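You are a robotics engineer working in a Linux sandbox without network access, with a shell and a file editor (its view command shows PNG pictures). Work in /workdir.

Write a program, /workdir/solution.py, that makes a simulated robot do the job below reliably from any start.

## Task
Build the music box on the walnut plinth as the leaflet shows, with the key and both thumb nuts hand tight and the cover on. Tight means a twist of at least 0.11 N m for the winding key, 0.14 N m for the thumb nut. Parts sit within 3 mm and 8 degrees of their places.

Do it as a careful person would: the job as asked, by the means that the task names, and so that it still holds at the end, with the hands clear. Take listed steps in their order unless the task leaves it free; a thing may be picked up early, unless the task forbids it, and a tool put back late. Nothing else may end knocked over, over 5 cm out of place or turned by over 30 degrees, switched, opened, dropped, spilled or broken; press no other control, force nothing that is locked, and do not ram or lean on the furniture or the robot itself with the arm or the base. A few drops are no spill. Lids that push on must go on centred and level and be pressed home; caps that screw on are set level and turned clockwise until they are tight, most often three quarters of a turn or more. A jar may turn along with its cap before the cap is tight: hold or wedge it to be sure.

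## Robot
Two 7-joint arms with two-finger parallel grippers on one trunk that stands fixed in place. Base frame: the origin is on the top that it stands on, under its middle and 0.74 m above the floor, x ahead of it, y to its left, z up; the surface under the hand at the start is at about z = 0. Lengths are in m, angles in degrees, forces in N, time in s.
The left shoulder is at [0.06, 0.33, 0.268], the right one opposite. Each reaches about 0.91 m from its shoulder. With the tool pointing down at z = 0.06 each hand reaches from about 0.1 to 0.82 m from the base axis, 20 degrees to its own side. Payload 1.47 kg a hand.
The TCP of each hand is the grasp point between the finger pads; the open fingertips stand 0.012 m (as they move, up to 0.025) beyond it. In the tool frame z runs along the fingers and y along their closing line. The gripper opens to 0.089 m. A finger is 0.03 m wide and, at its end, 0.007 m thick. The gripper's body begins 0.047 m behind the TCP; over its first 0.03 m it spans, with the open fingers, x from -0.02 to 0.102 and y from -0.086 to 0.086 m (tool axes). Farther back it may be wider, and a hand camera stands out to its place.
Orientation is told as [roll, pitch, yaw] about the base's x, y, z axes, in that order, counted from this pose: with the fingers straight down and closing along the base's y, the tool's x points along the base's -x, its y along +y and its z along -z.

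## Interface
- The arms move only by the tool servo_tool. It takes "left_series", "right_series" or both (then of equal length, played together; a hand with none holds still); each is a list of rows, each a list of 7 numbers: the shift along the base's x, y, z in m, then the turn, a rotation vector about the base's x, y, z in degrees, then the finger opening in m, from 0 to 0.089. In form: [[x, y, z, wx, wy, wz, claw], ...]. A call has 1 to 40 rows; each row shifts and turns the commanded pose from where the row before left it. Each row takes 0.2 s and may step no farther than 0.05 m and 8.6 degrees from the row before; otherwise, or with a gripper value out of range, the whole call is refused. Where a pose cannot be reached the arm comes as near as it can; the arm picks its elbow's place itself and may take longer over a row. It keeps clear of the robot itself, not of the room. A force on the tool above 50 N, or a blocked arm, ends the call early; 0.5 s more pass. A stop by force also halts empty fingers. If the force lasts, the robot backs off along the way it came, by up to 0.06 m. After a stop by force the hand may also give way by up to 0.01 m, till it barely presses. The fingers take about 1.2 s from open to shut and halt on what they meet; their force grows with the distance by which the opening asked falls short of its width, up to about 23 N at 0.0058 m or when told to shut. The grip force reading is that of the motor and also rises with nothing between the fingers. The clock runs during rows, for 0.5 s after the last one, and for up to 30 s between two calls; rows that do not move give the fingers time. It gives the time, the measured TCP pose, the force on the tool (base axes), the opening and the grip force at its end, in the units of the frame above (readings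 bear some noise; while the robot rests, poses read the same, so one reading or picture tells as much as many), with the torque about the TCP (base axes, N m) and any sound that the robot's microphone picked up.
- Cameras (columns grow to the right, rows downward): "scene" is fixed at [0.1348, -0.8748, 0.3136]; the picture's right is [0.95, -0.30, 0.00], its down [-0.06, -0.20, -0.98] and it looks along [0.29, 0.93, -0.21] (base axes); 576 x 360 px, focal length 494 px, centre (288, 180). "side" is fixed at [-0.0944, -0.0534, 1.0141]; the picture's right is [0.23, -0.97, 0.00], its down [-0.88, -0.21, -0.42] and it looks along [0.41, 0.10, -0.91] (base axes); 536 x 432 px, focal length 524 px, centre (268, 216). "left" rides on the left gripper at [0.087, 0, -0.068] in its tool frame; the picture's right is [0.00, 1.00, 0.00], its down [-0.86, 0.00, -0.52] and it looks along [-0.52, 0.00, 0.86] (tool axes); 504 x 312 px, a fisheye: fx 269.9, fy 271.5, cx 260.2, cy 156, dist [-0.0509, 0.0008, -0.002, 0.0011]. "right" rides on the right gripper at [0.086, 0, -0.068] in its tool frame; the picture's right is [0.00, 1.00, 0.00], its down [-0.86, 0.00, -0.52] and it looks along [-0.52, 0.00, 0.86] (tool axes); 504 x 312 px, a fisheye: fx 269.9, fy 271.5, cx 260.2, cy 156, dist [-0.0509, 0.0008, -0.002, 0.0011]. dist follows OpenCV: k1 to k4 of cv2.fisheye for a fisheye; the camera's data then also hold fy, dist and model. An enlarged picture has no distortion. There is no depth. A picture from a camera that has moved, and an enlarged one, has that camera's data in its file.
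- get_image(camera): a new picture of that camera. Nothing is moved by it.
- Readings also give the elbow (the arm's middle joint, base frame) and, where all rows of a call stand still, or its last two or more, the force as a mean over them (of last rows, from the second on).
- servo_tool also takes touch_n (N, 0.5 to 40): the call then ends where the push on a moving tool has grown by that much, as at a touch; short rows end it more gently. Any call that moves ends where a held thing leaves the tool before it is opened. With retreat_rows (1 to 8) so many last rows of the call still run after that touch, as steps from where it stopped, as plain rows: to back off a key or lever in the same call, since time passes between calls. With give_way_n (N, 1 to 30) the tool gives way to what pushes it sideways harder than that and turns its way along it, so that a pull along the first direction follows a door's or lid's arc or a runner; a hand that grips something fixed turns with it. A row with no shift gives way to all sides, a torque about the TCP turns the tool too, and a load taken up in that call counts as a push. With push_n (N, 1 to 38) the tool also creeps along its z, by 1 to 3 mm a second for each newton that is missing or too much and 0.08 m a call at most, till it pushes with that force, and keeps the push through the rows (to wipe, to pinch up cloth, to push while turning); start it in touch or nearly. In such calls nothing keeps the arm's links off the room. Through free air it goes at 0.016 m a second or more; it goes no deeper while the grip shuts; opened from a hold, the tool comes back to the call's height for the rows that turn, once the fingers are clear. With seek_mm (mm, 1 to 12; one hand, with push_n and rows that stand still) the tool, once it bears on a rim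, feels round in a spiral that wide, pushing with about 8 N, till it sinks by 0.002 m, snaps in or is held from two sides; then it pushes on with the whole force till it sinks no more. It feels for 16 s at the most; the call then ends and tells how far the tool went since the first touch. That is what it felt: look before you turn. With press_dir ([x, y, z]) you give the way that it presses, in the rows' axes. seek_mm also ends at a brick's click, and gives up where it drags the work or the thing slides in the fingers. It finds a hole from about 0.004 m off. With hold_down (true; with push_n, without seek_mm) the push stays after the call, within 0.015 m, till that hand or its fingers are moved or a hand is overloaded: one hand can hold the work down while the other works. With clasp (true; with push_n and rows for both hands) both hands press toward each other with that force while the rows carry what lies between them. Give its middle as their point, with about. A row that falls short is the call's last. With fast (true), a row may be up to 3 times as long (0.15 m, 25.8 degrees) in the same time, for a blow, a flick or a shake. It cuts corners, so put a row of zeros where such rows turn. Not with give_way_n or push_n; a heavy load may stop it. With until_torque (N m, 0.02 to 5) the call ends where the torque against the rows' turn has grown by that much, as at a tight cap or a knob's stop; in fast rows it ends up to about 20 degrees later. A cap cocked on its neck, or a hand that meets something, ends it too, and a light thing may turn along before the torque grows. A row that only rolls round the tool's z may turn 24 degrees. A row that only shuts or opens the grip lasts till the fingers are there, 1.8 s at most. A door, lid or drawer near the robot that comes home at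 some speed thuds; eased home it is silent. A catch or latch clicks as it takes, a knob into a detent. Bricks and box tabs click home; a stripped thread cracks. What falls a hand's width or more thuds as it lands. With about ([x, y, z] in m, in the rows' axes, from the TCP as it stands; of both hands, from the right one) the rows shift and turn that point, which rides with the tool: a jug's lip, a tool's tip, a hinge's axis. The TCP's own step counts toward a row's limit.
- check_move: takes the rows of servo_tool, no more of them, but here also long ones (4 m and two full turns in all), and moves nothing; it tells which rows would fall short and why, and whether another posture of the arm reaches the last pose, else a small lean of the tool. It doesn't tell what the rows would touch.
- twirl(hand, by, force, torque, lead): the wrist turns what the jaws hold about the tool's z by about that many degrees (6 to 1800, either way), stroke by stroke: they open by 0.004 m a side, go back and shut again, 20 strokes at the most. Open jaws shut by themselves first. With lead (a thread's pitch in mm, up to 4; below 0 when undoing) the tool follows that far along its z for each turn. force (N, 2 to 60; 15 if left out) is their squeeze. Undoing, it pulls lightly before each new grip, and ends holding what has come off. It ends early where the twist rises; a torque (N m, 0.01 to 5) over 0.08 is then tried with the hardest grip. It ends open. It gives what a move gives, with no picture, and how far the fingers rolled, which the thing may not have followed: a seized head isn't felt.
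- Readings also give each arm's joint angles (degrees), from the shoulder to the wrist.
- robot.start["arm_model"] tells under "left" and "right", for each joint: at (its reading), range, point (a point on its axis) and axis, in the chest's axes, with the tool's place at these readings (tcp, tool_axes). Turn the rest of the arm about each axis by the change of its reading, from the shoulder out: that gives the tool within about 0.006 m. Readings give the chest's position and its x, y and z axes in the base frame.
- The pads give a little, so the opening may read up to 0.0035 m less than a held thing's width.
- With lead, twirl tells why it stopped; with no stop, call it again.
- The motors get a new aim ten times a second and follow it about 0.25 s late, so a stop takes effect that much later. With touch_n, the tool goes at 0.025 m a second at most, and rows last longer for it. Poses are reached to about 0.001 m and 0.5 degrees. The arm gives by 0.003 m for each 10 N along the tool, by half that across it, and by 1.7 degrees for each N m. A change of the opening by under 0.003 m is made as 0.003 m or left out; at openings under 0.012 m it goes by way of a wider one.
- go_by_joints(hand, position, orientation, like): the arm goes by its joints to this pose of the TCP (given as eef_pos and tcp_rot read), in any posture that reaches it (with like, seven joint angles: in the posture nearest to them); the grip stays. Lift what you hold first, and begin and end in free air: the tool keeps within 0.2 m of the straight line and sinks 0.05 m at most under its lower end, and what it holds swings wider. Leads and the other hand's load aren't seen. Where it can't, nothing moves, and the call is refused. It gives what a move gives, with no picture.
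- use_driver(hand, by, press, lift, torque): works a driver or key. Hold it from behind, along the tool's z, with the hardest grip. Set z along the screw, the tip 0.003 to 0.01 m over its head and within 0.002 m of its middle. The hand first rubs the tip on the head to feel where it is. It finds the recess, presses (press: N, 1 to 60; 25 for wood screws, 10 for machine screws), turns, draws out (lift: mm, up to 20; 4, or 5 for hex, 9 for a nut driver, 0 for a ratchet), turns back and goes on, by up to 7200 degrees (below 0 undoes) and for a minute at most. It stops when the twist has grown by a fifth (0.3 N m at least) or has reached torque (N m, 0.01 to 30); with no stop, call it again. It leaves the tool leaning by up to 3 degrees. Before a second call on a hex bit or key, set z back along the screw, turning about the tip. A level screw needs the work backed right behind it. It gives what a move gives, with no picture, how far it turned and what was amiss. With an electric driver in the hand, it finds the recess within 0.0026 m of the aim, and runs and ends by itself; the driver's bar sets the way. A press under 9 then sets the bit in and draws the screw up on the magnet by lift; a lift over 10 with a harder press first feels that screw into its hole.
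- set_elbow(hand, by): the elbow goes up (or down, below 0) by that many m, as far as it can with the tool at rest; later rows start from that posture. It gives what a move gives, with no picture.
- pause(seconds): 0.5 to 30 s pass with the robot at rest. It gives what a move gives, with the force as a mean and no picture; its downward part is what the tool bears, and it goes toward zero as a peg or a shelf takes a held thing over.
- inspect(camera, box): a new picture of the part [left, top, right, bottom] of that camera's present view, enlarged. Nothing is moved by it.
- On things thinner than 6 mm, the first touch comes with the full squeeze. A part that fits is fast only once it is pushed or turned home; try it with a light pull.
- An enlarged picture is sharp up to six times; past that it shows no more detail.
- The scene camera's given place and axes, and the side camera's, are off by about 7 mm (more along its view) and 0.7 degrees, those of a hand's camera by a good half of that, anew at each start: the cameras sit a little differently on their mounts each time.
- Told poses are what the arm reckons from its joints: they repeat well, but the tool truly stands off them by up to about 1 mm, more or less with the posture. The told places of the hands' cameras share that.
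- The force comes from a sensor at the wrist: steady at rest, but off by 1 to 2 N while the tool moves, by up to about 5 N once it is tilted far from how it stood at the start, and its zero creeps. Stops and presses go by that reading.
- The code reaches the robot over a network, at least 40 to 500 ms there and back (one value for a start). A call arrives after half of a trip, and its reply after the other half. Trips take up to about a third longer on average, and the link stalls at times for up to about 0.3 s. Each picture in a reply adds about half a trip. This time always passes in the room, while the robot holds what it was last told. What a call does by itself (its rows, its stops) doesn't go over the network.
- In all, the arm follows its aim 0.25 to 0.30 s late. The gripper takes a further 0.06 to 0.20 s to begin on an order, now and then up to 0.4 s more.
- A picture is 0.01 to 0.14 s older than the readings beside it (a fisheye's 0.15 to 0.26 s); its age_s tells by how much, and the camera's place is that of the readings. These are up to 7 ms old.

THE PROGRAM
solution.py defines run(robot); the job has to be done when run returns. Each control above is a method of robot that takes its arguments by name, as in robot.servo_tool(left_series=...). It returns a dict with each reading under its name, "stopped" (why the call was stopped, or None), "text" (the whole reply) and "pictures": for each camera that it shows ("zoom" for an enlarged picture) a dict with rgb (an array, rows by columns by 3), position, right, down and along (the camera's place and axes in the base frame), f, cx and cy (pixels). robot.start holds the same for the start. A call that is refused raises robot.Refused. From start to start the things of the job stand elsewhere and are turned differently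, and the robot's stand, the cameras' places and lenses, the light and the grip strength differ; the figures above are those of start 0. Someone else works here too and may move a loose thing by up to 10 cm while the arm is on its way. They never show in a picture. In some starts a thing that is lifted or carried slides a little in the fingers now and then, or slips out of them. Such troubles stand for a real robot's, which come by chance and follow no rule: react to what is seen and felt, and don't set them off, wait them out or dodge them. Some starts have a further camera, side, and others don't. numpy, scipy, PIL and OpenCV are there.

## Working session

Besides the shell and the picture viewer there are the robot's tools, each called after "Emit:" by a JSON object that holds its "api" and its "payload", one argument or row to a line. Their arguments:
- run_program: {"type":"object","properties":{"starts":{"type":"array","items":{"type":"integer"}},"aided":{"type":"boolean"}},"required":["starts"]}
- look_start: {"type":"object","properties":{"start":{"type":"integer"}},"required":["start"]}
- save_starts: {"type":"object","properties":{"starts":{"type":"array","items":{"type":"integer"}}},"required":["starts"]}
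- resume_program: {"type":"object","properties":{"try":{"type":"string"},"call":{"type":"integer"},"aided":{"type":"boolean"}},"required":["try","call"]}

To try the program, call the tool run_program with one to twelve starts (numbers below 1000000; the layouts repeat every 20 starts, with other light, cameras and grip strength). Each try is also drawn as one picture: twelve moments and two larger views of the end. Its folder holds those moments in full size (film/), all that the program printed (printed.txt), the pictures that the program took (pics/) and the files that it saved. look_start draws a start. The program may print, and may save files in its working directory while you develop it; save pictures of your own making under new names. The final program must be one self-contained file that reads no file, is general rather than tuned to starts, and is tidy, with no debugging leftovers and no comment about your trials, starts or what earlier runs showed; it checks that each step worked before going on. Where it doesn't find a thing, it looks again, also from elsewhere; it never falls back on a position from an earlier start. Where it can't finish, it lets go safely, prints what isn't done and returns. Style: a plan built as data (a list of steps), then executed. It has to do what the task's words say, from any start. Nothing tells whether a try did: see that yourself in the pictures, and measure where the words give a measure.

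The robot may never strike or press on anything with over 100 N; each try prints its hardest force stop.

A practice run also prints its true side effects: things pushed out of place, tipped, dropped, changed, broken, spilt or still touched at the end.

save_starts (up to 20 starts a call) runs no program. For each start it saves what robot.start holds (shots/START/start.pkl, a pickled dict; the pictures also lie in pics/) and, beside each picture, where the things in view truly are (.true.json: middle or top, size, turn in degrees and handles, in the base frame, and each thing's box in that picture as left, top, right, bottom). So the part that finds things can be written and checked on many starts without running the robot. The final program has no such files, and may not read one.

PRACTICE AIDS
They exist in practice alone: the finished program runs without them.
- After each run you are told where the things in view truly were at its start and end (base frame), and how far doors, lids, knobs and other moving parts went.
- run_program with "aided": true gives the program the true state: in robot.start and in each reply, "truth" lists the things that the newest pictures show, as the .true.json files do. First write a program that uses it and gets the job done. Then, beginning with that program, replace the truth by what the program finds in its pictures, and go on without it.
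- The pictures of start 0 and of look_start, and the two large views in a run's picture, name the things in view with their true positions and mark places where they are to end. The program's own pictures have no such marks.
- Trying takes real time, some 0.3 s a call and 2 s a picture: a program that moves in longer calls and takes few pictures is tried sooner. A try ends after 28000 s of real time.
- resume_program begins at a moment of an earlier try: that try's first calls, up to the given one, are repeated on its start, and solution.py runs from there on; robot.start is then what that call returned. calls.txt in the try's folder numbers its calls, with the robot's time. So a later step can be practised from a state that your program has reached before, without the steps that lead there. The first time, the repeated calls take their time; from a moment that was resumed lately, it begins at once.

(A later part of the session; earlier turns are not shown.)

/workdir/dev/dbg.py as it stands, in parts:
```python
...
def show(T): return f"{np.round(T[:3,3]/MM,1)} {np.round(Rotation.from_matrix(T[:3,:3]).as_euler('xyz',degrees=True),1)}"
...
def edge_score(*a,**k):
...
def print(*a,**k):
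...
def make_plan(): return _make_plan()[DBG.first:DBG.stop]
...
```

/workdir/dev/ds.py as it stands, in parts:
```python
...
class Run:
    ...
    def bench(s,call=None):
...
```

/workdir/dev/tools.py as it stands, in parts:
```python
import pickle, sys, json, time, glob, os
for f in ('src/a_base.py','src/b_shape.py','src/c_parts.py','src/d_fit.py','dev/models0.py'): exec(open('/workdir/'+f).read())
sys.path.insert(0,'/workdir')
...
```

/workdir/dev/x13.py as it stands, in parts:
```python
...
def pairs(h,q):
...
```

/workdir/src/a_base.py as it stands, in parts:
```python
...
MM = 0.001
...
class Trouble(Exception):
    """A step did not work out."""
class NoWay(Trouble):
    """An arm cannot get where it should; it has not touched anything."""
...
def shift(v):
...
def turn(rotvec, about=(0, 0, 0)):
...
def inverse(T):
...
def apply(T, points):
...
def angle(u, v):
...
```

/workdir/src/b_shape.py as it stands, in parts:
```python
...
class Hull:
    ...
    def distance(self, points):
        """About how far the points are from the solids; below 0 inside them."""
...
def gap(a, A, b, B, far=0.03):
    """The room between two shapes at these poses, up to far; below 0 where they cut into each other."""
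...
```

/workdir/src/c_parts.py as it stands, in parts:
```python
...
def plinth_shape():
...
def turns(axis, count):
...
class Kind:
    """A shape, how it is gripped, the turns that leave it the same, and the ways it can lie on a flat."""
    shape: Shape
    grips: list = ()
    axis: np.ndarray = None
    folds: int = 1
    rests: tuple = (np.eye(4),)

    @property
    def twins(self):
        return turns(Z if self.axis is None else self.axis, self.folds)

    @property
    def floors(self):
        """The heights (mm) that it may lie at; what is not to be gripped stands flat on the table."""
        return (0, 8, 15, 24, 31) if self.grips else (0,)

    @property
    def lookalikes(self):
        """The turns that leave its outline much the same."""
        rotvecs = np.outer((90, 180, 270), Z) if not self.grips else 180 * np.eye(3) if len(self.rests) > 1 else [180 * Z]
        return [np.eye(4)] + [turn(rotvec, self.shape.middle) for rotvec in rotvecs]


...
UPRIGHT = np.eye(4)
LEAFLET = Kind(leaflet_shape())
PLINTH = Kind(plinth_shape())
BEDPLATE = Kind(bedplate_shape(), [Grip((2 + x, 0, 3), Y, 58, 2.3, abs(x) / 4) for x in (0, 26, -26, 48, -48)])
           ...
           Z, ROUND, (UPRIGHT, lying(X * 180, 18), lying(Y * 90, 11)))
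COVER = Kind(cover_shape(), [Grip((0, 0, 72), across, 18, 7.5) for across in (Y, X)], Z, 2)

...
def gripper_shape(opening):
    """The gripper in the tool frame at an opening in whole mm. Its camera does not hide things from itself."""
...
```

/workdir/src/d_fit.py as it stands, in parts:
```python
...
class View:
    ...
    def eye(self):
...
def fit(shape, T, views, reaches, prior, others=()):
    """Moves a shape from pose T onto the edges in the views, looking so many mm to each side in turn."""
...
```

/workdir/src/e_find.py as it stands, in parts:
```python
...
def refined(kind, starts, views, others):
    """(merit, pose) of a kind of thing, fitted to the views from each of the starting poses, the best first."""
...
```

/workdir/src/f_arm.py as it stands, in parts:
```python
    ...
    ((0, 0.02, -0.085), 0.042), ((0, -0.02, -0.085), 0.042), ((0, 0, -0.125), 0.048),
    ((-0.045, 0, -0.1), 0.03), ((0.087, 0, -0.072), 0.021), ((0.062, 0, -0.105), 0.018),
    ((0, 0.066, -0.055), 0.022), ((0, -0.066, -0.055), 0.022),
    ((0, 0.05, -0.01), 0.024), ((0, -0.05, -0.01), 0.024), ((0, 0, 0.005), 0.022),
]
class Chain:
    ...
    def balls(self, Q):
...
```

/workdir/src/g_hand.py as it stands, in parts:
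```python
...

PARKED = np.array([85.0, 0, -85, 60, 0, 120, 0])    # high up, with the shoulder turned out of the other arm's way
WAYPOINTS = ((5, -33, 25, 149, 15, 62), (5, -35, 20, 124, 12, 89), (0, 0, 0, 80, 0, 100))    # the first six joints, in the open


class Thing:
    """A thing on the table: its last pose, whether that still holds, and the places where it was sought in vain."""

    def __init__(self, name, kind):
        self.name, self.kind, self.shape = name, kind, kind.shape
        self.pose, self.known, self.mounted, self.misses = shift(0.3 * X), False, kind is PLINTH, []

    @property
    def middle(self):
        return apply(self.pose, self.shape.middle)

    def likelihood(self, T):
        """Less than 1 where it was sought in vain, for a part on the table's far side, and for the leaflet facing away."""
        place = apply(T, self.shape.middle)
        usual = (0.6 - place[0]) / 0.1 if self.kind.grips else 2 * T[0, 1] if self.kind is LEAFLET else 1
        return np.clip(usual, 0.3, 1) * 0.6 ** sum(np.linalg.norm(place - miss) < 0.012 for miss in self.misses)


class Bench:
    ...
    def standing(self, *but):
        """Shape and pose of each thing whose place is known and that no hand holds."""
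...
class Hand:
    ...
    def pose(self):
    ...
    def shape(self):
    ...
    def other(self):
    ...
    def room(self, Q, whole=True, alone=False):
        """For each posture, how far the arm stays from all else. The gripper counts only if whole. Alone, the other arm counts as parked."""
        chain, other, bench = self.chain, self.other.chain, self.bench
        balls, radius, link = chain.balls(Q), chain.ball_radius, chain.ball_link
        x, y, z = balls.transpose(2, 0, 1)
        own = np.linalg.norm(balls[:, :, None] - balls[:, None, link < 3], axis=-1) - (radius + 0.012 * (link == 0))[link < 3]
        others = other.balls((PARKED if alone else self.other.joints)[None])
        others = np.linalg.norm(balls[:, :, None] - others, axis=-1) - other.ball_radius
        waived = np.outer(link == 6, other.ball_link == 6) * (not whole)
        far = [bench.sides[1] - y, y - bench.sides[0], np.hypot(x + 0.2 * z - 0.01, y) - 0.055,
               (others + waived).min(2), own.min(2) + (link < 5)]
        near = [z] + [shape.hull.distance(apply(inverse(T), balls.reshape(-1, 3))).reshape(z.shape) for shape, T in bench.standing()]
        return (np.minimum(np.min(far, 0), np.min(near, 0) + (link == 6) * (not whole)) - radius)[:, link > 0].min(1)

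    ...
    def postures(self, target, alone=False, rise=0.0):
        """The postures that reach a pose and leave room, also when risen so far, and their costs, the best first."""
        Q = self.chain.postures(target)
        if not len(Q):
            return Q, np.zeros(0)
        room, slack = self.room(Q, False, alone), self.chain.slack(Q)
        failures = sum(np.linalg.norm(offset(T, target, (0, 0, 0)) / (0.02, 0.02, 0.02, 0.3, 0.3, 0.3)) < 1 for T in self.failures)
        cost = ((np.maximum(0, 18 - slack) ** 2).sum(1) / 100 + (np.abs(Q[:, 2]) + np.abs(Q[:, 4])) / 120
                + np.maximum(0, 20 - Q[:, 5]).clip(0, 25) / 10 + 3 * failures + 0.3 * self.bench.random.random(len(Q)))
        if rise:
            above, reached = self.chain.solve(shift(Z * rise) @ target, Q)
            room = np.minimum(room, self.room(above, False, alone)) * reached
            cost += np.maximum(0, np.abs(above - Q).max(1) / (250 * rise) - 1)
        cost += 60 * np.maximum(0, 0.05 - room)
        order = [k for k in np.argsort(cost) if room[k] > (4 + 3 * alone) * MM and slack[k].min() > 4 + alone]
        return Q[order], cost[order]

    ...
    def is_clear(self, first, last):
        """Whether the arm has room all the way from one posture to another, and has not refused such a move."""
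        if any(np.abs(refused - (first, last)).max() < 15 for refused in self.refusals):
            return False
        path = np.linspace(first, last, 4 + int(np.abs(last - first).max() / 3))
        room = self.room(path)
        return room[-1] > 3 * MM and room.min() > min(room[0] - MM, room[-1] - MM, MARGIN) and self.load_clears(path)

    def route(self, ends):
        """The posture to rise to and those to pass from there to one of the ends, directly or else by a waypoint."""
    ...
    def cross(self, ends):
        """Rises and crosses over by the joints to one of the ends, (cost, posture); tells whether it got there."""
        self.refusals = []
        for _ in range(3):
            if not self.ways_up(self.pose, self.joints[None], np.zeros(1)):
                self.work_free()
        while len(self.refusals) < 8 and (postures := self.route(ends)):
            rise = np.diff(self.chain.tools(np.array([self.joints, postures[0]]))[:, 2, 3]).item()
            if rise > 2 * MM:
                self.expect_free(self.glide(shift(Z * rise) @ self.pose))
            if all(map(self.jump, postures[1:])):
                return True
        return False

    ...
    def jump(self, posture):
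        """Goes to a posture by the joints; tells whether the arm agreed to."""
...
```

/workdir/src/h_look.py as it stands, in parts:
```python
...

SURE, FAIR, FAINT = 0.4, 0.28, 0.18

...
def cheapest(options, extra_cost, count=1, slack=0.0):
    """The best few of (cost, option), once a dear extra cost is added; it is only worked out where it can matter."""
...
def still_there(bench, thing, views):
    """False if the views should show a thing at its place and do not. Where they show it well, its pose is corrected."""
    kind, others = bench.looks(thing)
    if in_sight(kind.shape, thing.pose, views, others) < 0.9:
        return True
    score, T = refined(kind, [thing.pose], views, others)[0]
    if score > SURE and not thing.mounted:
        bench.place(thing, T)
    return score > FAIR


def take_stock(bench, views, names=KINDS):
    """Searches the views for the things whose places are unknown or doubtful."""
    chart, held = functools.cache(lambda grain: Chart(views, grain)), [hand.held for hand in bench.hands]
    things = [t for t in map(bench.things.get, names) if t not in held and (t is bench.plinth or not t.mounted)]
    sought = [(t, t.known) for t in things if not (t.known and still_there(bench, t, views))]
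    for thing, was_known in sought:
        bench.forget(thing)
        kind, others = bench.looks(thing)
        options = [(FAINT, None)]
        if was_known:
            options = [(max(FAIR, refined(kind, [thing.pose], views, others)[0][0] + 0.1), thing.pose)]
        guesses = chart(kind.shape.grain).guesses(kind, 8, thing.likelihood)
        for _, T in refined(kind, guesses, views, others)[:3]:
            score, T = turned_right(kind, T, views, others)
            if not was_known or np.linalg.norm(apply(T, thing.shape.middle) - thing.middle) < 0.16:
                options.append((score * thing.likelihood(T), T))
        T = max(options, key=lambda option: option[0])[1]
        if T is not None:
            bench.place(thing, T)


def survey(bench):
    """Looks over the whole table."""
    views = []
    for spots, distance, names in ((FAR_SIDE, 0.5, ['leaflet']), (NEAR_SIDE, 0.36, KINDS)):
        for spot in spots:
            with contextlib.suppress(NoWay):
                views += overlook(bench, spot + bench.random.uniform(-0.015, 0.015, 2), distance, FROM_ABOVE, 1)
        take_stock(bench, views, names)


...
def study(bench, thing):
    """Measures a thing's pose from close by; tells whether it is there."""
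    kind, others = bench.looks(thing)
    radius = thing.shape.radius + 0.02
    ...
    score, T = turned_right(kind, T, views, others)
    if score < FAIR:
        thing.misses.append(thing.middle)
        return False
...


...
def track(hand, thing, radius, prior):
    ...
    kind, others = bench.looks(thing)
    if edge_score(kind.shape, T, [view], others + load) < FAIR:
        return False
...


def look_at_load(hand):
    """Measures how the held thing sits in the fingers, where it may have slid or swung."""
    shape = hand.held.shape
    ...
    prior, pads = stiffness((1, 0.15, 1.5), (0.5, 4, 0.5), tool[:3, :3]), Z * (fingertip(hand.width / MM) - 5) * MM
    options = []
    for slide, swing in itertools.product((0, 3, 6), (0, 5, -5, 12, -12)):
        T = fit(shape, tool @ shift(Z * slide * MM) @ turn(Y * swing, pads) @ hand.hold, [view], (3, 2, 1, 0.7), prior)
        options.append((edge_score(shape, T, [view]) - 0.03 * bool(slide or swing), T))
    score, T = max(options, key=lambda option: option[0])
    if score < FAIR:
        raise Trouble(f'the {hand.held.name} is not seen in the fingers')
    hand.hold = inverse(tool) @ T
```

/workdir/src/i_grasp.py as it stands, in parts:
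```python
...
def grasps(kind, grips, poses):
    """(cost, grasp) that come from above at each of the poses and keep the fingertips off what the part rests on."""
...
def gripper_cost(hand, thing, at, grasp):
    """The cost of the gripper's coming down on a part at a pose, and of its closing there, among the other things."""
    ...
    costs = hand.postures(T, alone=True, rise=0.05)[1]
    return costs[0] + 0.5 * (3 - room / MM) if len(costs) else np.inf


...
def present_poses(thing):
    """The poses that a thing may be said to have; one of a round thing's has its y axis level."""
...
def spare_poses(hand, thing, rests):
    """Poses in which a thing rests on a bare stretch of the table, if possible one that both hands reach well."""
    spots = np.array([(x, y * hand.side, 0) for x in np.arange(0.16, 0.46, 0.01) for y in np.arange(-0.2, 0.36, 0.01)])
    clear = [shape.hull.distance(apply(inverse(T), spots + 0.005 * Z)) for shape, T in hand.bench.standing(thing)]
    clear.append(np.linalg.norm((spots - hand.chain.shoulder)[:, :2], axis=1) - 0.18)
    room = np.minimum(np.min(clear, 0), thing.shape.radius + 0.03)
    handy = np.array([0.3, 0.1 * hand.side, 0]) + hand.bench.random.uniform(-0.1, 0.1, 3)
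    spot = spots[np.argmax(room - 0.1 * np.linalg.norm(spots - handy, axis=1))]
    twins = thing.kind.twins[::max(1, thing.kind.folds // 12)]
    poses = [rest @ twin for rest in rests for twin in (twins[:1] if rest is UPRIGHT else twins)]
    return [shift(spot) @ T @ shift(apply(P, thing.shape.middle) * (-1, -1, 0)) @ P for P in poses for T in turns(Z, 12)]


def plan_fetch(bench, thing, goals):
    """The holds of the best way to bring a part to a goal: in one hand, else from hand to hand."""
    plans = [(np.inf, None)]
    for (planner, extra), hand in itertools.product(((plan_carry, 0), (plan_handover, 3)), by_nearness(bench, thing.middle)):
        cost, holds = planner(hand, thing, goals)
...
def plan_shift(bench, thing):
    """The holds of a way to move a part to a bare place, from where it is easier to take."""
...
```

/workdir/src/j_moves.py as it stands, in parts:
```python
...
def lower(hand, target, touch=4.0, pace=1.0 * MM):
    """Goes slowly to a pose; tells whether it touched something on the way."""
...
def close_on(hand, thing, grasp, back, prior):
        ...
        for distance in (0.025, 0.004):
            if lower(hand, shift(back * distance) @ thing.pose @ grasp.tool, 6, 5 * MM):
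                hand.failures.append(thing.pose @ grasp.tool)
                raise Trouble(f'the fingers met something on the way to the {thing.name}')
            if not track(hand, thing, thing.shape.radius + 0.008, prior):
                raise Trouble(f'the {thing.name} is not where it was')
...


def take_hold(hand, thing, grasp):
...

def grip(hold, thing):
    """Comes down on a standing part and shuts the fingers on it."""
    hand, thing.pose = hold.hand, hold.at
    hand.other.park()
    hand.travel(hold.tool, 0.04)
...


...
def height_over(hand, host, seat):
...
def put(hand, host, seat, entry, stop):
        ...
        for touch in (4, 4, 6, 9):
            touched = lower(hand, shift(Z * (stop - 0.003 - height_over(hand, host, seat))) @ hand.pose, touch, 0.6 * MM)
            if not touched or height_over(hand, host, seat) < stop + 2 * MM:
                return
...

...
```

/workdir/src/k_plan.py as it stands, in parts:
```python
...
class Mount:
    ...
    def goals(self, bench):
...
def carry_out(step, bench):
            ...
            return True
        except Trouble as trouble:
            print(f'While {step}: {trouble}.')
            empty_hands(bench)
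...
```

```bash
cd /workdir && cp -r src /tmp/src_032 && cat > dev/ed.py <<'E'
def edit(path,*pairs):
    p='/workdir/src/'+path if '/' not in path else path; s=open(p).read()
    for a,b in zip(pairs[::2],pairs[1::2]):
        assert s.count(a)==1,(path,s.count(a),a)
        s=s.replace(a,b)
    open(p,'w').write(s)
E
python3 - <<'E'
exec(open('/workdir/dev/ed.py').read())
edit('c_parts.py',
'''    """A shape, how it is gripped, the turns that leave it the same, and the ways it can lie on a flat."""
''','''    """A shape, how it is gripped, the turns that leave it the same, the ways it can lie on a flat,
    and the least score at which it counts as seen, which is lower where its edges are faint."""
''',
'''    rests: tuple = (np.eye(4),)
''','''    rests: tuple = (np.eye(4),)
    plain: float = 0.28
''',
"PLINTH = Kind(plinth_shape())","PLINTH = Kind(plinth_shape(), plain=0.2)",
"for across in (Y, X)], Z, 2)","for across in (Y, X)], Z, 2, plain=0.23)")
edit('f_arm.py',
"((-0.045, 0, -0.1), 0.03)","((-0.042, 0, -0.1), 0.026)",
"((0, 0.05, -0.01), 0.024), ((0, -0.05, -0.01), 0.024)","((0, 0.054, -0.01), 0.024), ((0, -0.054, -0.01), 0.024)")
edit('g_hand.py',
'''PARKED = np.array([85.0, 0, -85, 60, 0, 120, 0])    # high up, with the shoulder turned out of the other arm's way
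WAYPOINTS = ((5, -33, 25, 149, 15, 62), (5, -35, 20, 124, 12, 89), (0, 0, 0, 80, 0, 100))    # the first six joints, in the open
''','''PARKED = np.array([85.0, 9, -80, 60, 0, 120, 0])    # high up, with the shoulder turned out of the other arm's way
WAYPOINTS = ((5, -33, 25, 149, 15, 62), (5, -35, 20, 124, 12, 89), (0, -10, 0, 80, 0, 90))    # the first six joints, in the open
SINGULAR = 6    # with the second joint nearer to 0, the first and third are in line and the arm shares their turn as it likes
''',
'''        own = np.linalg.norm(balls[:, :, None] - balls[:, None, link < 3], axis=-1) - (radius + 0.012 * (link == 0))[link < 3]
        others = other.balls((PARKED if alone else self.other.joints)[None])
        others = np.linalg.norm(balls[:, :, None] - others, axis=-1) - other.ball_radius
''','''        shunned = radius + 0.012 * (link == 0)
        own = np.linalg.norm(balls[:, :, None] - balls[:, None, link < 3], axis=-1) - shunned[link < 3]
        others = other.balls((PARKED if alone else self.other.joints)[None])
        others = np.linalg.norm(balls[:, :, None] - others, axis=-1) - shunned
''',
'''        if any(np.abs(refused - (first, last)).max() < 15 for refused in self.refusals):
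            return False
''','''        if abs(last[1]) < SINGULAR or any(np.abs(refused - (first, last)).max() < 15 for refused in self.refusals):
            return False
''',
'''        while len(self.refusals) < 8 and (postures := self.route(ends)):
            rise''','''        for _ in range(9):
            postures = self.route(ends)
            if not postures:
                break
            rise''',
'''            if all(map(self.jump, postures[1:])):
''','''            if all(self.is_clear(self.joints, posture) and self.jump(posture) for posture in postures[1:]):
''',
'''        cost += 60 * np.maximum(0, 0.05 - room)
''','''        cost += 60 * np.maximum(0, 0.05 - room) + np.maximum(0, 2 * SINGULAR - np.abs(Q[:, 1])) / 10
''')
edit('h_look.py',
"SURE, FAIR, FAINT = 0.4, 0.28, 0.18","SURE, FAINT = 0.4, 0.18    # scores of a match",
"    return score > FAIR\n","    return score > thing.kind.plain\n",
"options = [(max(FAIR, refined(","options = [(max(thing.kind.plain, refined(",
"    if score < FAIR:\n        thing.misses","    if score < thing.kind.plain:\n        thing.misses",
"others + load) < FAIR:","others + load) < thing.kind.plain:",
'''        take_stock(bench, views, names)
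''','''        if not views:
            raise NoWay('neither camera can look over the table')
        take_stock(bench, views, names)
''',
'''    options = []
    for slide, swing in itertools.product((0, 3, 6), (0, 5, -5, 12, -12)):
        T = fit(shape, tool @ shift(Z * slide * MM) @ turn(Y * swing, pads) @ hand.hold, [view], (3, 2, 1, 0.7), prior)
        options.append((edge_score(shape, T, [view]) - 0.03 * bool(slide or swing), T))
    score, T = max(options, key=lambda option: option[0])
    if score < FAIR:
''','''    slips = [shift(Z * slide * MM) @ turn(Y * swing, pads) @ hand.hold for slide in (0, 3, 6) for swing in (0, 5, -5, 12, -12)]
    if hand.held.kind is COVER:
        slips += [slip @ turn(Z * spin) for slip in slips[:6:5] for spin in (4, -4, 8, -8, 12, -12, 16, -16, 21, -21)]
    options = []
    for k, slip in enumerate(slips):
        T = fit(shape, tool @ slip, [view], (3, 2, 1, 0.7), prior)
        options.append((edge_score(shape, T, [view]) - 0.03 * bool(k), T))
    score, T = max(options, key=lambda option: option[0])
    if score < hand.held.kind.plain:
''',
'''"""Measures how the held thing sits in the fingers, where it may have slid or swung."""''',
'''"""Measures how the held thing sits in the fingers, where it may have slid or swung, or spun on its round knob."""''')
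edit('j_moves.py',
"            if not touched or height_over(hand, host, seat) < stop + 2 * MM:","            if height_over(hand, host, seat) < stop + 2 * MM:",
"            touched = lower(hand, shift(Z * (stop","            lower(hand, shift(Z * (stop")
edit('k_plan.py',"        except Trouble as trouble:\n            print(f'While","        except (Trouble, ValueError, cv2.error) as trouble:\n            print(f'While")
E
grep -n FAIR src/*.py dev/dbg.py; cat > dev/x15.py <<'E'
exec(open('/workdir/dev/ds.py').read())
def bench_at(pat,call):
    R=Run(pat); b=R.bench(call)
    for t in b.things.values(): t.pose=pose(Rotation.from_matrix(t.pose[:3,:3]).as_matrix(),t.pose[:3,3])
    return b
def mount(name): return [s for s in make_plan() if isinstance(s,Mount) and s.part==name][0]
if __name__=='__main__':
    b=bench_at('032_start216',461); t=b.things['cylinder']; goals=mount('cylinder').goals(b); h=b.hands[1]
    opts=sorted([(c,g,s) for s in present_poses(t) for c,g in grasps(t.kind,t.kind.grips,(s,goals[0]))],key=lambda o:o[0]); print(len(opts))
    res=[]
    for c,g,s in opts[::7]:
        T=s@g.tool
        rooms=[min(gap(gripper_shape(round(g.width/MM)+o),shift(Z*r)@T,sh,Q,0.004) for sh,Q in b.standing(t) for r in (0.001,0.012)) for o in (10,5,0)]
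        if max(rooms)>0: res.append((round(c,1),round(g.width/MM),np.round(apply(inverse(s),T[:3,3])/MM).tolist(),round(angle(T[:3,2],-Z)),np.round(np.array(rooms)/MM,1).tolist()))
    for r in res[:14]: print(r)
    for r in sorted(res,key=lambda r:r[0]-3*min(r[4][1],2.5))[:6]: print('best',r)
E
OMP_NUM_THREADS=1 python3 dev/x15.py
```

```text
1856
(np.float64(5.0), 22, [26.0, 0.0, 17.0], 0, [1.7, 2.3, 3.2])
(np.float64(5.9), 22, [28.0, 0.0, 16.0], 7, [2.1, 2.5, 3.5])
(np.float64(5.9), 22, [24.0, 0.0, 18.0], 8, [0.8, 1.7, 2.9])
(np.float64(6.0), 22, [11.0, 0.0, 20.0], 0, [-3.8, -1.7, 0.5])
(np.float64(6.3), 22, [4.0, -0.0, 20.0], 27, [-3.4, -1.3, 0.7])
(np.float64(6.5), 22, [24.0, 0.0, 18.0], 17, [-2.7, -0.6, 1.1])
(np.float64(7.0), 22, [11.0, -0.0, 20.0], 33, [-1.1, 0.1, 1.0])
(np.float64(7.1), 22, [28.0, 0.0, 18.0], 17, [3.0, 4.0, 4.0])
(np.float64(7.5), 22, [8.0, 0.0, 21.0], 17, [-4.0, -1.9, 0.1])
(np.float64(7.6), 22, [21.0, -0.0, 19.0], 21, [3.2, 4.0, 4.0])
(np.float64(7.9), 70, [-0.0, 2.0, 24.0], 8, [4.0, 4.0, 4.0])
(np.float64(8.1), 22, [10.0, 0.0, 20.0], 27, [-0.3, 1.6, 2.9])
(np.float64(8.2), 22, [19.0, 0.0, 17.0], 22, [-4.0, -1.8, 0.3])
(np.float64(8.2), 22, [14.0, -0.0, 21.0], 21, [-0.7, -0.4, 0.2])
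best (np.float64(5.0), 22, [26.0, 0.0, 17.0], 0, [1.7, 2.3, 3.2])
best (np.float64(5.9), 22, [28.0, 0.0, 16.0], 7, [2.1, 2.5, 3.5])
best (np.float64(7.1), 22, [28.0, 0.0, 18.0], 17, [3.0, 4.0, 4.0])
best (np.float64(7.6), 22, [21.0, -0.0, 19.0], 21, [3.2, 4.0, 4.0])
best (np.float64(7.9), 70, [-0.0, 2.0, 24.0], 8, [4.0, 4.0, 4.0])
best (np.float64(5.9), 22, [24.0, 0.0, 18.0], 8, [0.8, 1.7, 2.9])
```

```bash
cd /workdir && python3 - <<'E'
exec(open('/workdir/dev/ed.py').read())
edit('i_grasp.py',
"    return costs[0] + 0.5 * (3 - room / MM) if len(costs) else np.inf","    return costs[0] + np.interp(room / MM, (-0.5, 1.2, 3), (7, 0.9, 0)) if len(costs) else np.inf",
'''    spots = np.array([(x, y * hand.side, 0) for x in np.arange(0.16, 0.46, 0.01) for y in np.arange(-0.2, 0.36, 0.01)])
    clear = [shape.hull.distance(apply(inverse(T), spots + 0.005 * Z)) for shape, T in hand.bench.standing(thing)]
''','''    spots = np.array([(x, y * hand.side, 0) for x in np.arange(0.13, 0.48, 0.01) for y in np.arange(-0.2, 0.42, 0.01)])
    standing = hand.bench.standing(thing)
    clear = [shape.hull.distance(apply(inverse(T), spots + 0.005 * Z)) for shape, T in standing]
''',
'''    spot = spots[np.argmax(room - 0.1 * np.linalg.norm(spots - handy, axis=1))]
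    twins = thing.kind.twins[::max(1, thing.kind.folds // 12)]
    poses = [rest @ twin for rest in rests for twin in (twins[:1] if rest is UPRIGHT else twins)]
    return [shift(spot) @ T @ shift(apply(P, thing.shape.middle) * (-1, -1, 0)) @ P for P in poses for T in turns(Z, 12)]
''','''    twins = thing.kind.twins[::max(1, thing.kind.folds // 12)]
    poses = [rest @ twin for rest in rests for twin in (twins[:1] if rest is UPRIGHT else twins)]
    poses = [T @ shift(apply(P, thing.shape.middle) * (-1, -1, 0)) @ P for P in poses for T in turns(Z, 12)]
    for spot in spots[np.argsort(0.1 * np.linalg.norm(spots - handy, axis=1) - room)[:40:4]]:
        free = [shift(spot) @ P for P in poses if all(gap(thing.shape, shift(spot) @ P, *other, 5 * MM) > 4 * MM for other in standing)]
        if free:
            return free
    return [thing.origin]
''')
edit('g_hand.py',
'''    """A thing on the table: its last pose, whether that still holds, and the places where it was sought in vain."""''',
'''    """A thing on the table: its last pose, whether that still holds, where it was taken from and where it was sought in vain."""''',
'''        self.pose, self.known, self.mounted, self.misses = shift(0.3 * X), False, kind is PLINTH, []
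''','''        self.pose = self.origin = shift(0.3 * X)
        self.known, self.mounted, self.misses = False, kind is PLINTH, []
''')
edit('j_moves.py',
'''            if lower(hand, shift(back * distance) @ thing.pose @ grasp.tool, 6, 5 * MM):
                hand.failures.append(thing.pose @ grasp.tool)
                raise Trouble(f'the fingers met something on the way to the {thing.name}')
''','''            near = shift(back * distance) @ thing.pose @ grasp.tool
            touched = lower(hand, near, 6, 5 * MM)
            if touched or np.linalg.norm(near[:3, 3] - hand.pose[:3, 3]) > 4 * MM:
                for failed in hand.bench.hands if touched else [hand]:
                    failed.failures.append(thing.pose @ grasp.tool)
                raise Trouble(f'the fingers do not get to the {thing.name}')
''',
'''    grip(hold, thing)
    take_hold(hand, thing, hold.grasp)
''','''    grip(hold, thing)
    thing.origin = thing.pose
    take_hold(hand, thing, hold.grasp)
''')
E
cat > dev/x16.py <<'E'
__name__='x'; exec(open('/workdir/dev/x15.py').read())
for call in (572,608,620,644):
    b=bench_at('032_start216',call+3 if call in(572,644) else call) if 0 else bench_at('032_start216',call); t=b.things['governor']; print(call,show(t.pose))
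    for h in b.hands:
        opts=sorted([(c,g,s) for s in present_poses(t) for c,g in grasps(t.kind,t.kind.grips,(s,))],key=lambda o:o[0]); t0=time.time()
        best=cheapest([(c,(g,s)) for c,g,s in opts],lambda o:gripper_cost(h,t,o[1],o[0]),4)
        print(h.name,len(opts),'%.0fs'%(time.time()-t0),[(round(c,1),show(s@g.tool)) for c,(g,s) in best])
    t0=time.time()
    try: H=plan_shift(b,t); print([(x.hand.name,show(x.tool)) for x in H],time.time()-t0)
    except Trouble as e: print(e,time.time()-t0)
E
OMP_NUM_THREADS=1 python3 dev/x16.py
```

```text
572 [177.6 333.7   4.4] [ 98.  -88.5 -97. ]
left 276 1s [(np.float64(10.9), '[168.3 332.9  26.9] [-178.3   29.8    1.9]'), (np.float64(11.1), '[164.8 332.9  26.9] [-178.3   29.8    1.9]'), (np.float64(11.2), '[171.5 333.   26.7] [-178.2   37.3    2.2]'), (np.float64(11.4), '[167.8 332.9  26.7] [-178.2   37.3    2.2]')]
right 276 1s [(np.float64(7.6), '[169.4 333.   26.6] [-178.4   22.3    1.6]'), (np.float64(8.2), '[165.1 332.9  26.6] [-178.4   22.3    1.6]'), (np.float64(8.6), '[161.8 332.8  26.6] [-178.4   22.3    1.6]'), (np.float64(8.6), '[169.8 333.   27.5] [-178.4   22.3    1.6]')]
neither hand can take the governor 0.16081786155700684
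608 [175.1 332.3   4.8] [  14.3   87.9 -163.7]
left 292 1s [(np.float64(10.8), '[166.5 332.2  27.4] [179.4  32.    1.7]'), (np.float64(11.0), '[163.  332.   27.4] [179.4  32.    1.7]'), (np.float64(11.3), '[165.8 332.1  27. ] [179.3  39.5   1.6]'), (np.float64(11.4), '[169.7 332.3  27. ] [179.3  39.5   1.6]')]
right 292 1s [(np.float64(7.8), '[167.8 332.2  27.3] [179.4  24.5   1.8]'), (np.float64(8.2), '[163.4 332.   27.3] [179.4  24.5   1.8]'), (np.float64(8.7), '[160.1 331.9  27.3] [179.4  24.5   1.8]'), (np.float64(8.9), '[168.2 332.2  28.2] [179.4  24.5   1.8]')]
[('left', '[166.7 332.2  27.7] [179.4  32.    1.7]'), ('left', '[396.1  83.2  29.6] [-180.   30. -120.]')] 2.0871951580047607
620 [175.8 332.3   6.5] [-29.5 -89.6  31.6]
left 276 1s [(np.float64(11.0), '[166.7 332.   29.1] [179.8  30.3   1.9]'), (np.float64(11.2), '[163.3 331.9  29.1] [179.8  30.3   1.9]'), (np.float64(11.3), '[170.  332.1  28.9] [179.8  37.8   1.9]'), (np.float64(11.3), '[166.2 332.   28.9] [179.8  37.8   1.9]')]
right 276 1s [(np.float64(7.8), '[167.9 332.1  28.9] [179.8  22.8   1.9]'), (np.float64(8.2), '[163.5 331.9  28.9] [179.8  22.8   1.9]'), (np.float64(8.6), '[160.3 331.8  28.9] [179.8  22.8   1.9]'), (np.float64(8.7), '[168.2 332.1  29.7] [179.8  22.8   1.9]')]
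neither hand can take the governor 0.16052031517028809
644 [175.9 332.4   6.6] [ 45.6 -89.7 -43.9]
left 276 1s [(np.float64(10.9), '[166.8 332.   29.1] [-179.7   30.2    1.8]'), (np.float64(11.3), '[170.  332.1  28.9] [-179.7   37.7    1.8]'), (np.float64(11.3), '[166.2 332.   28.9] [-179.7   37.7    1.8]'), (np.float64(11.4), '[163.3 331.9  29.1] [-179.7   30.2    1.8]')]
right 276 1s [(np.float64(7.7), '[167.9 332.1  28.9] [-179.8   22.7    1.7]'), (np.float64(8.3), '[163.6 331.9  28.9] [-179.8   22.7    1.7]'), (np.float64(8.7), '[160.3 331.8  28.9] [-179.8   22.7    1.7]'), (np.float64(8.7), '[168.2 332.1  29.7] [-179.8   22.7    1.7]')]
neither hand can take the governor 0.1596052646636963
```

```bash
cd /workdir && wc -l src/*.py && cat src/i_grasp.py
```

```text
   78 src/a_base.py
  166 src/b_shape.py
  201 src/c_parts.py
  191 src/d_fit.py
  153 src/e_find.py
  100 src/f_arm.py
  344 src/g_hand.py
  223 src/h_look.py
  206 src/i_grasp.py
  166 src/j_moves.py
  252 src/k_plan.py
 2080 total


# ---------------------------------------------------------------------------
# Choosing grasps
# ---------------------------------------------------------------------------

@dataclass
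class Grasp:
    """The tool's pose in a part's frame, how wide the fingers are shut on it and open round it (m), and the pads' pose."""
    tool: np.ndarray
    width: float
    opening: float
    pads: np.ndarray

    def turned(self, twin):
        return Grasp(twin @ self.tool, self.width, self.opening, twin @ self.pads)

    def squeezed(self, hold):
        """A part's pose in the tool once the pads have squared and centred it."""
        pads = hold @ self.pads
        return shift(Y * -pads[1, 3]) @ align(pads[:3, 1], Y, pads[:3, 3]) @ hold


@functools.lru_cache(None)
def clears_itself(kind, width, tool):
    return gap(gripper_shape(round(width) + 2), np.reshape(tool, (4, 4)), kind.shape, np.eye(4), 2 * MM) > 0.3 * MM


def grasps(kind, grips, poses):
    """(cost, grasp) that come from above at each of the poses and keep the fingertips off what the part rests on."""
    ups = np.array([T[2, :3] for T in poses])
    flips = (1,) if kind.folds == ROUND and kind.axis is Z else (1, -1)
    for grip, flip, lean in itertools.product(grips, flips, np.arange(-180, 180, 7.5)):
        across, at = flip * grip.across, np.multiply(grip.at, MM)
        along = np.sin(np.radians(lean)) * np.cross(across, -Z) - np.cos(np.radians(lean)) * Z
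        tilts = np.degrees(np.arccos(np.clip(-ups @ along, -1, 1)))
        if tilts.max() > 48 or np.abs(ups @ across).max() > 0.45:
            continue
        axes = np.column_stack([np.cross(across, along), across, along])
        for aside in grip.asides:
            corners = np.array([(s * 14.5 - aside, t * grip.width / 2, 0) for s in (1, -1) for t in (1, -1)]) * MM @ axes.T + at
            heights = (corners @ ups.T).min(0) - (kind.shape.corners @ ups.T).min(0)
            deepest = min(grip.depth, ((heights / MM - 0.7) / (-ups @ along)).min())
            for depth in {deepest, max(1.5, deepest - 3)} if deepest >= 1.5 else ():
                tool = pose(axes, at) @ shift(np.array([-aside, 0, depth - fingertip(grip.width)]) * MM)
                askew, shallow = abs((lean + 45) % 90 - 45), 3 * (1 - depth / grip.depth) + 0.7 * (deepest - depth)
                cost = tilts.sum() / 30 + (tilts.max() / 30) ** 2 + askew / 20 + abs(aside) / 4 + shallow + grip.cost
                yield cost, Grasp(tool, grip.width * MM, (grip.width + 10) * MM, pose(axes, at))


def gripper_cost(hand, thing, at, grasp):
    """The cost of the gripper's coming down on a part at a pose, and of its closing there, among the other things."""
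    if not hand.held and not clears_itself(thing.kind, grasp.width / MM, tuple(grasp.tool.round(4).flat)):
        return np.inf
    T, others = at @ grasp.tool, hand.bench.standing(thing)
    stages = [(grasp.width, 0.001)] + [(grasp.opening, rise) for rise in (0.001, 0.012, 0.025, 0.045, 0.07)]
    room = 0.003
    for opening, rise in stages:
        shape, P = gripper_shape(round(opening / MM)), shift(Z * rise) @ T
        if apply(P, shape.corners)[:, 2].min() < -2 * MM:
            return np.inf
        for other, Q in others:
            room = gap(shape, P, other, Q, room)
            if room < -0.5 * MM:
                return np.inf
    costs = hand.postures(T, alone=True, rise=0.05)[1]
    return costs[0] + np.interp(room / MM, (-0.5, 1.2, 3), (7, 0.9, 0)) if len(costs) else np.inf


@dataclass
class Hold:
    """A hand with its grasp on a part at a pose."""
    hand: Hand
    grasp: Grasp
    at: np.ndarray

    @property
    def tool(self):
        return self.at @ self.grasp.tool


def best_hold(hand, thing, grasp, poses):
    """The cost and the hold at the best of these poses."""
    tilts = [angle((at @ grasp.tool)[:3, 2], -Z) for at in poses]
    options = [((tilt - min(tilts)) / 10, at) for tilt, at in zip(tilts, poses) if tilt < 60]
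    for cost, at in cheapest(options, lambda at: gripper_cost(hand, thing, at, grasp), slack=0.5):
        return cost, Hold(hand, grasp, at)
    return np.inf, None


def plan_carry(hand, thing, goals):
    """The cost and the holds at both ends of the best way to carry a part to one of its goals in one hand."""
    placings = {}

    def placing(grasp):
        key = grasp.tool.round(5).tobytes()
        if key not in placings:
            placings[key] = best_hold(hand, thing, grasp, goals)
        return placings[key]

    def cost_of(hold):
        cost = gripper_cost(hand, thing, hold.at, hold.grasp)
        return cost if cost == np.inf else cost + placing(hold.grasp)[0]

    options = [(cost, Hold(hand, grasp, start)) for start in present_poses(thing)
               for cost, grasp in grasps(thing.kind, thing.kind.grips, (start, goals[0]))]
    for cost, hold in cheapest(options, cost_of, slack=0.5):
        return cost, [hold, placing(hold.grasp)[1]]
    return np.inf, None


def meeting_cost(shape, giver, taker, camera):
    """The cost of two grasps on one part at once, and of what the giver hides from the taker's camera."""
    if angle(giver.tool[:3, 2], taker.tool[:3, 2]) < 70:
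        return np.inf
    room = min(gap(gripper_shape(round(a / MM)), giver.tool, gripper_shape(round(b / MM)), taker.tool @ shift(Z * -back), 4 * MM)
               for a, b, back in ((giver.width, taker.opening, 0), (giver.width, taker.opening, 0.02), (giver.opening, taker.width, 0)))
    eye, back = (taker.tool @ shift(Z * -0.015) @ camera)[:3, 3], inverse(giver.tool)
    hidden = gripper_shape(round(giver.width / MM)).opaque.hides(apply(back, shape.points[shape.visible(eye)]), apply(back, eye))
    return 4 - room / MM + 10 * hidden.mean() ** 2 if room > MM else np.inf


def meeting_place(hand, thing, giver, taker):
    """The cost and the part's pose where it is best handed over, each hand coming from its own side."""
    a, b = giver.tool[:3, 2], taker.tool[:3, 2]
    between = unit(a - b)
    down = unit(a + b + 0.01 * giver.tool[:3, 0])
    axes = pose(np.column_stack([np.cross(between, down) * hand.side, -between * hand.side, -down]))
    options = [(height * 10 + abs(yaw) / 40, shift((x, 0, height)) @ turn(Z * yaw) @ inverse(axes))
               for x in (0.3, 0.38) for height in (0.12, 0.16, 0.22) for yaw in (0, 25, -25)]
    best = cheapest(options, lambda T: gripper_cost(hand, thing, T, giver) + gripper_cost(hand.other, thing, T, taker), slack=0.5)
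    return best[0] if best else (np.inf, None)


def plan_handover(hand, thing, goals):
    """The cost and the holds of the best way to take a part in one hand and mount it with the other."""
    kind, firsts, lasts = thing.kind, [], []
    for grip in kind.grips:
        holds = [(cost, Hold(hand, grasp, at)) for at in present_poses(thing) for cost, grasp in grasps(kind, [grip], [at])]
        firsts += cheapest(holds, lambda hold: gripper_cost(hand, thing, hold.at, hold.grasp), 12)
        lasts += cheapest(grasps(kind, [grip], goals[:1]), lambda grasp: best_hold(hand.other, thing, grasp, goals)[0], 4)
    options = [(a + b, (first, last.turned(twin), twin))
               for a, first in firsts for b, last in lasts for twin in kind.twins[::max(1, kind.folds // 8)]]
    plans = [(np.inf, None)]
    for cost, (first, last, twin) in cheapest(options, lambda o: meeting_cost(thing.shape, o[0].grasp, o[1], hand.other.camera), 4, 1):
        more, place = meeting_place(hand, thing, first.grasp, last)
        final = best_hold(hand.other, thing, last, [goal @ inverse(twin) for goal in goals])[1]
        plans.append((cost + more, [first, Hold(hand, first.grasp, place), Hold(hand.other, last, place), final]))
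    return min(plans, key=lambda plan: plan[0])


def present_poses(thing):
    """The poses that a thing may be said to have; one of a round thing's has its y axis level."""
    kind, up = thing.kind, thing.pose[2, :3]
    if kind.folds != ROUND:
        return [thing.pose]
    spin = np.degrees(np.arctan2(-up[1], up @ np.cross(kind.axis, Y)))
    return [thing.pose @ turn(kind.axis * spin) @ twin for twin in kind.twins]


def spare_poses(hand, thing, rests):
    """Poses in which a thing rests on a bare stretch of the table, if possible one that both hands reach well."""
    spots = np.array([(x, y * hand.side, 0) for x in np.arange(0.13, 0.48, 0.01) for y in np.arange(-0.2, 0.42, 0.01)])
    standing = hand.bench.standing(thing)
    clear = [shape.hull.distance(apply(inverse(T), spots + 0.005 * Z)) for shape, T in standing]
    clear.append(np.linalg.norm((spots - hand.chain.shoulder)[:, :2], axis=1) - 0.18)
    room = np.minimum(np.min(clear, 0), thing.shape.radius + 0.03)
    handy = np.array([0.3, 0.1 * hand.side, 0]) + hand.bench.random.uniform(-0.1, 0.1, 3)
    twins = thing.kind.twins[::max(1, thing.kind.folds // 12)]
    poses = [rest @ twin for rest in rests for twin in (twins[:1] if rest is UPRIGHT else twins)]
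    poses = [T @ shift(apply(P, thing.shape.middle) * (-1, -1, 0)) @ P for P in poses for T in turns(Z, 12)]
    for spot in spots[np.argsort(0.1 * np.linalg.norm(spots - handy, axis=1) - room)[:40:4]]:
        free = [shift(spot) @ P for P in poses if all(gap(thing.shape, shift(spot) @ P, *other, 5 * MM) > 4 * MM for other in standing)]
        if free:
            return free
    return [thing.origin]


def plan_fetch(bench, thing, goals):
    """The holds of the best way to bring a part to a goal: in one hand, else from hand to hand."""
    plans = [(np.inf, None)]
    for (planner, extra), hand in itertools.product(((plan_carry, 0), (plan_handover, 3)), by_nearness(bench, thing.middle)):
        cost, holds = planner(hand, thing, goals)
        plans.append((cost + extra + bench.random.random(), holds))
        if min(cost for cost, _ in plans) < 7 + extra:
            break
    return min(plans, key=lambda plan: plan[0])[1]


def plan_shift(bench, thing):
    """The holds of a way to move a part to a bare place, from where it is easier to take."""
    for rest, hand in itertools.product(thing.kind.rests, by_nearness(bench, thing.middle)):
        holds = plan_carry(hand, thing, spare_poses(hand, thing, [rest])[:12])[1]
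        if holds:
            return holds
    raise Trouble(f'neither hand can take the {thing.name}')


def plan_upright(bench, thing):
    """The best hold on a mounted part along its axis."""
    straight = [grasp for cost, grasp in grasps(thing.kind, thing.kind.grips[:1], [UPRIGHT]) if cost < 0.1]
    options = [(2 * rank, Hold(hand, grasp, at)) for rank, hand in enumerate(by_nearness(bench, thing.middle))
               for at in present_poses(thing) for grasp in straight]
    for _, hold in cheapest(options, lambda hold: gripper_cost(hold.hand, thing, hold.at, hold.grasp), slack=0.5):
        return hold
    raise Trouble(f'neither hand can get at the {thing.name}')
```

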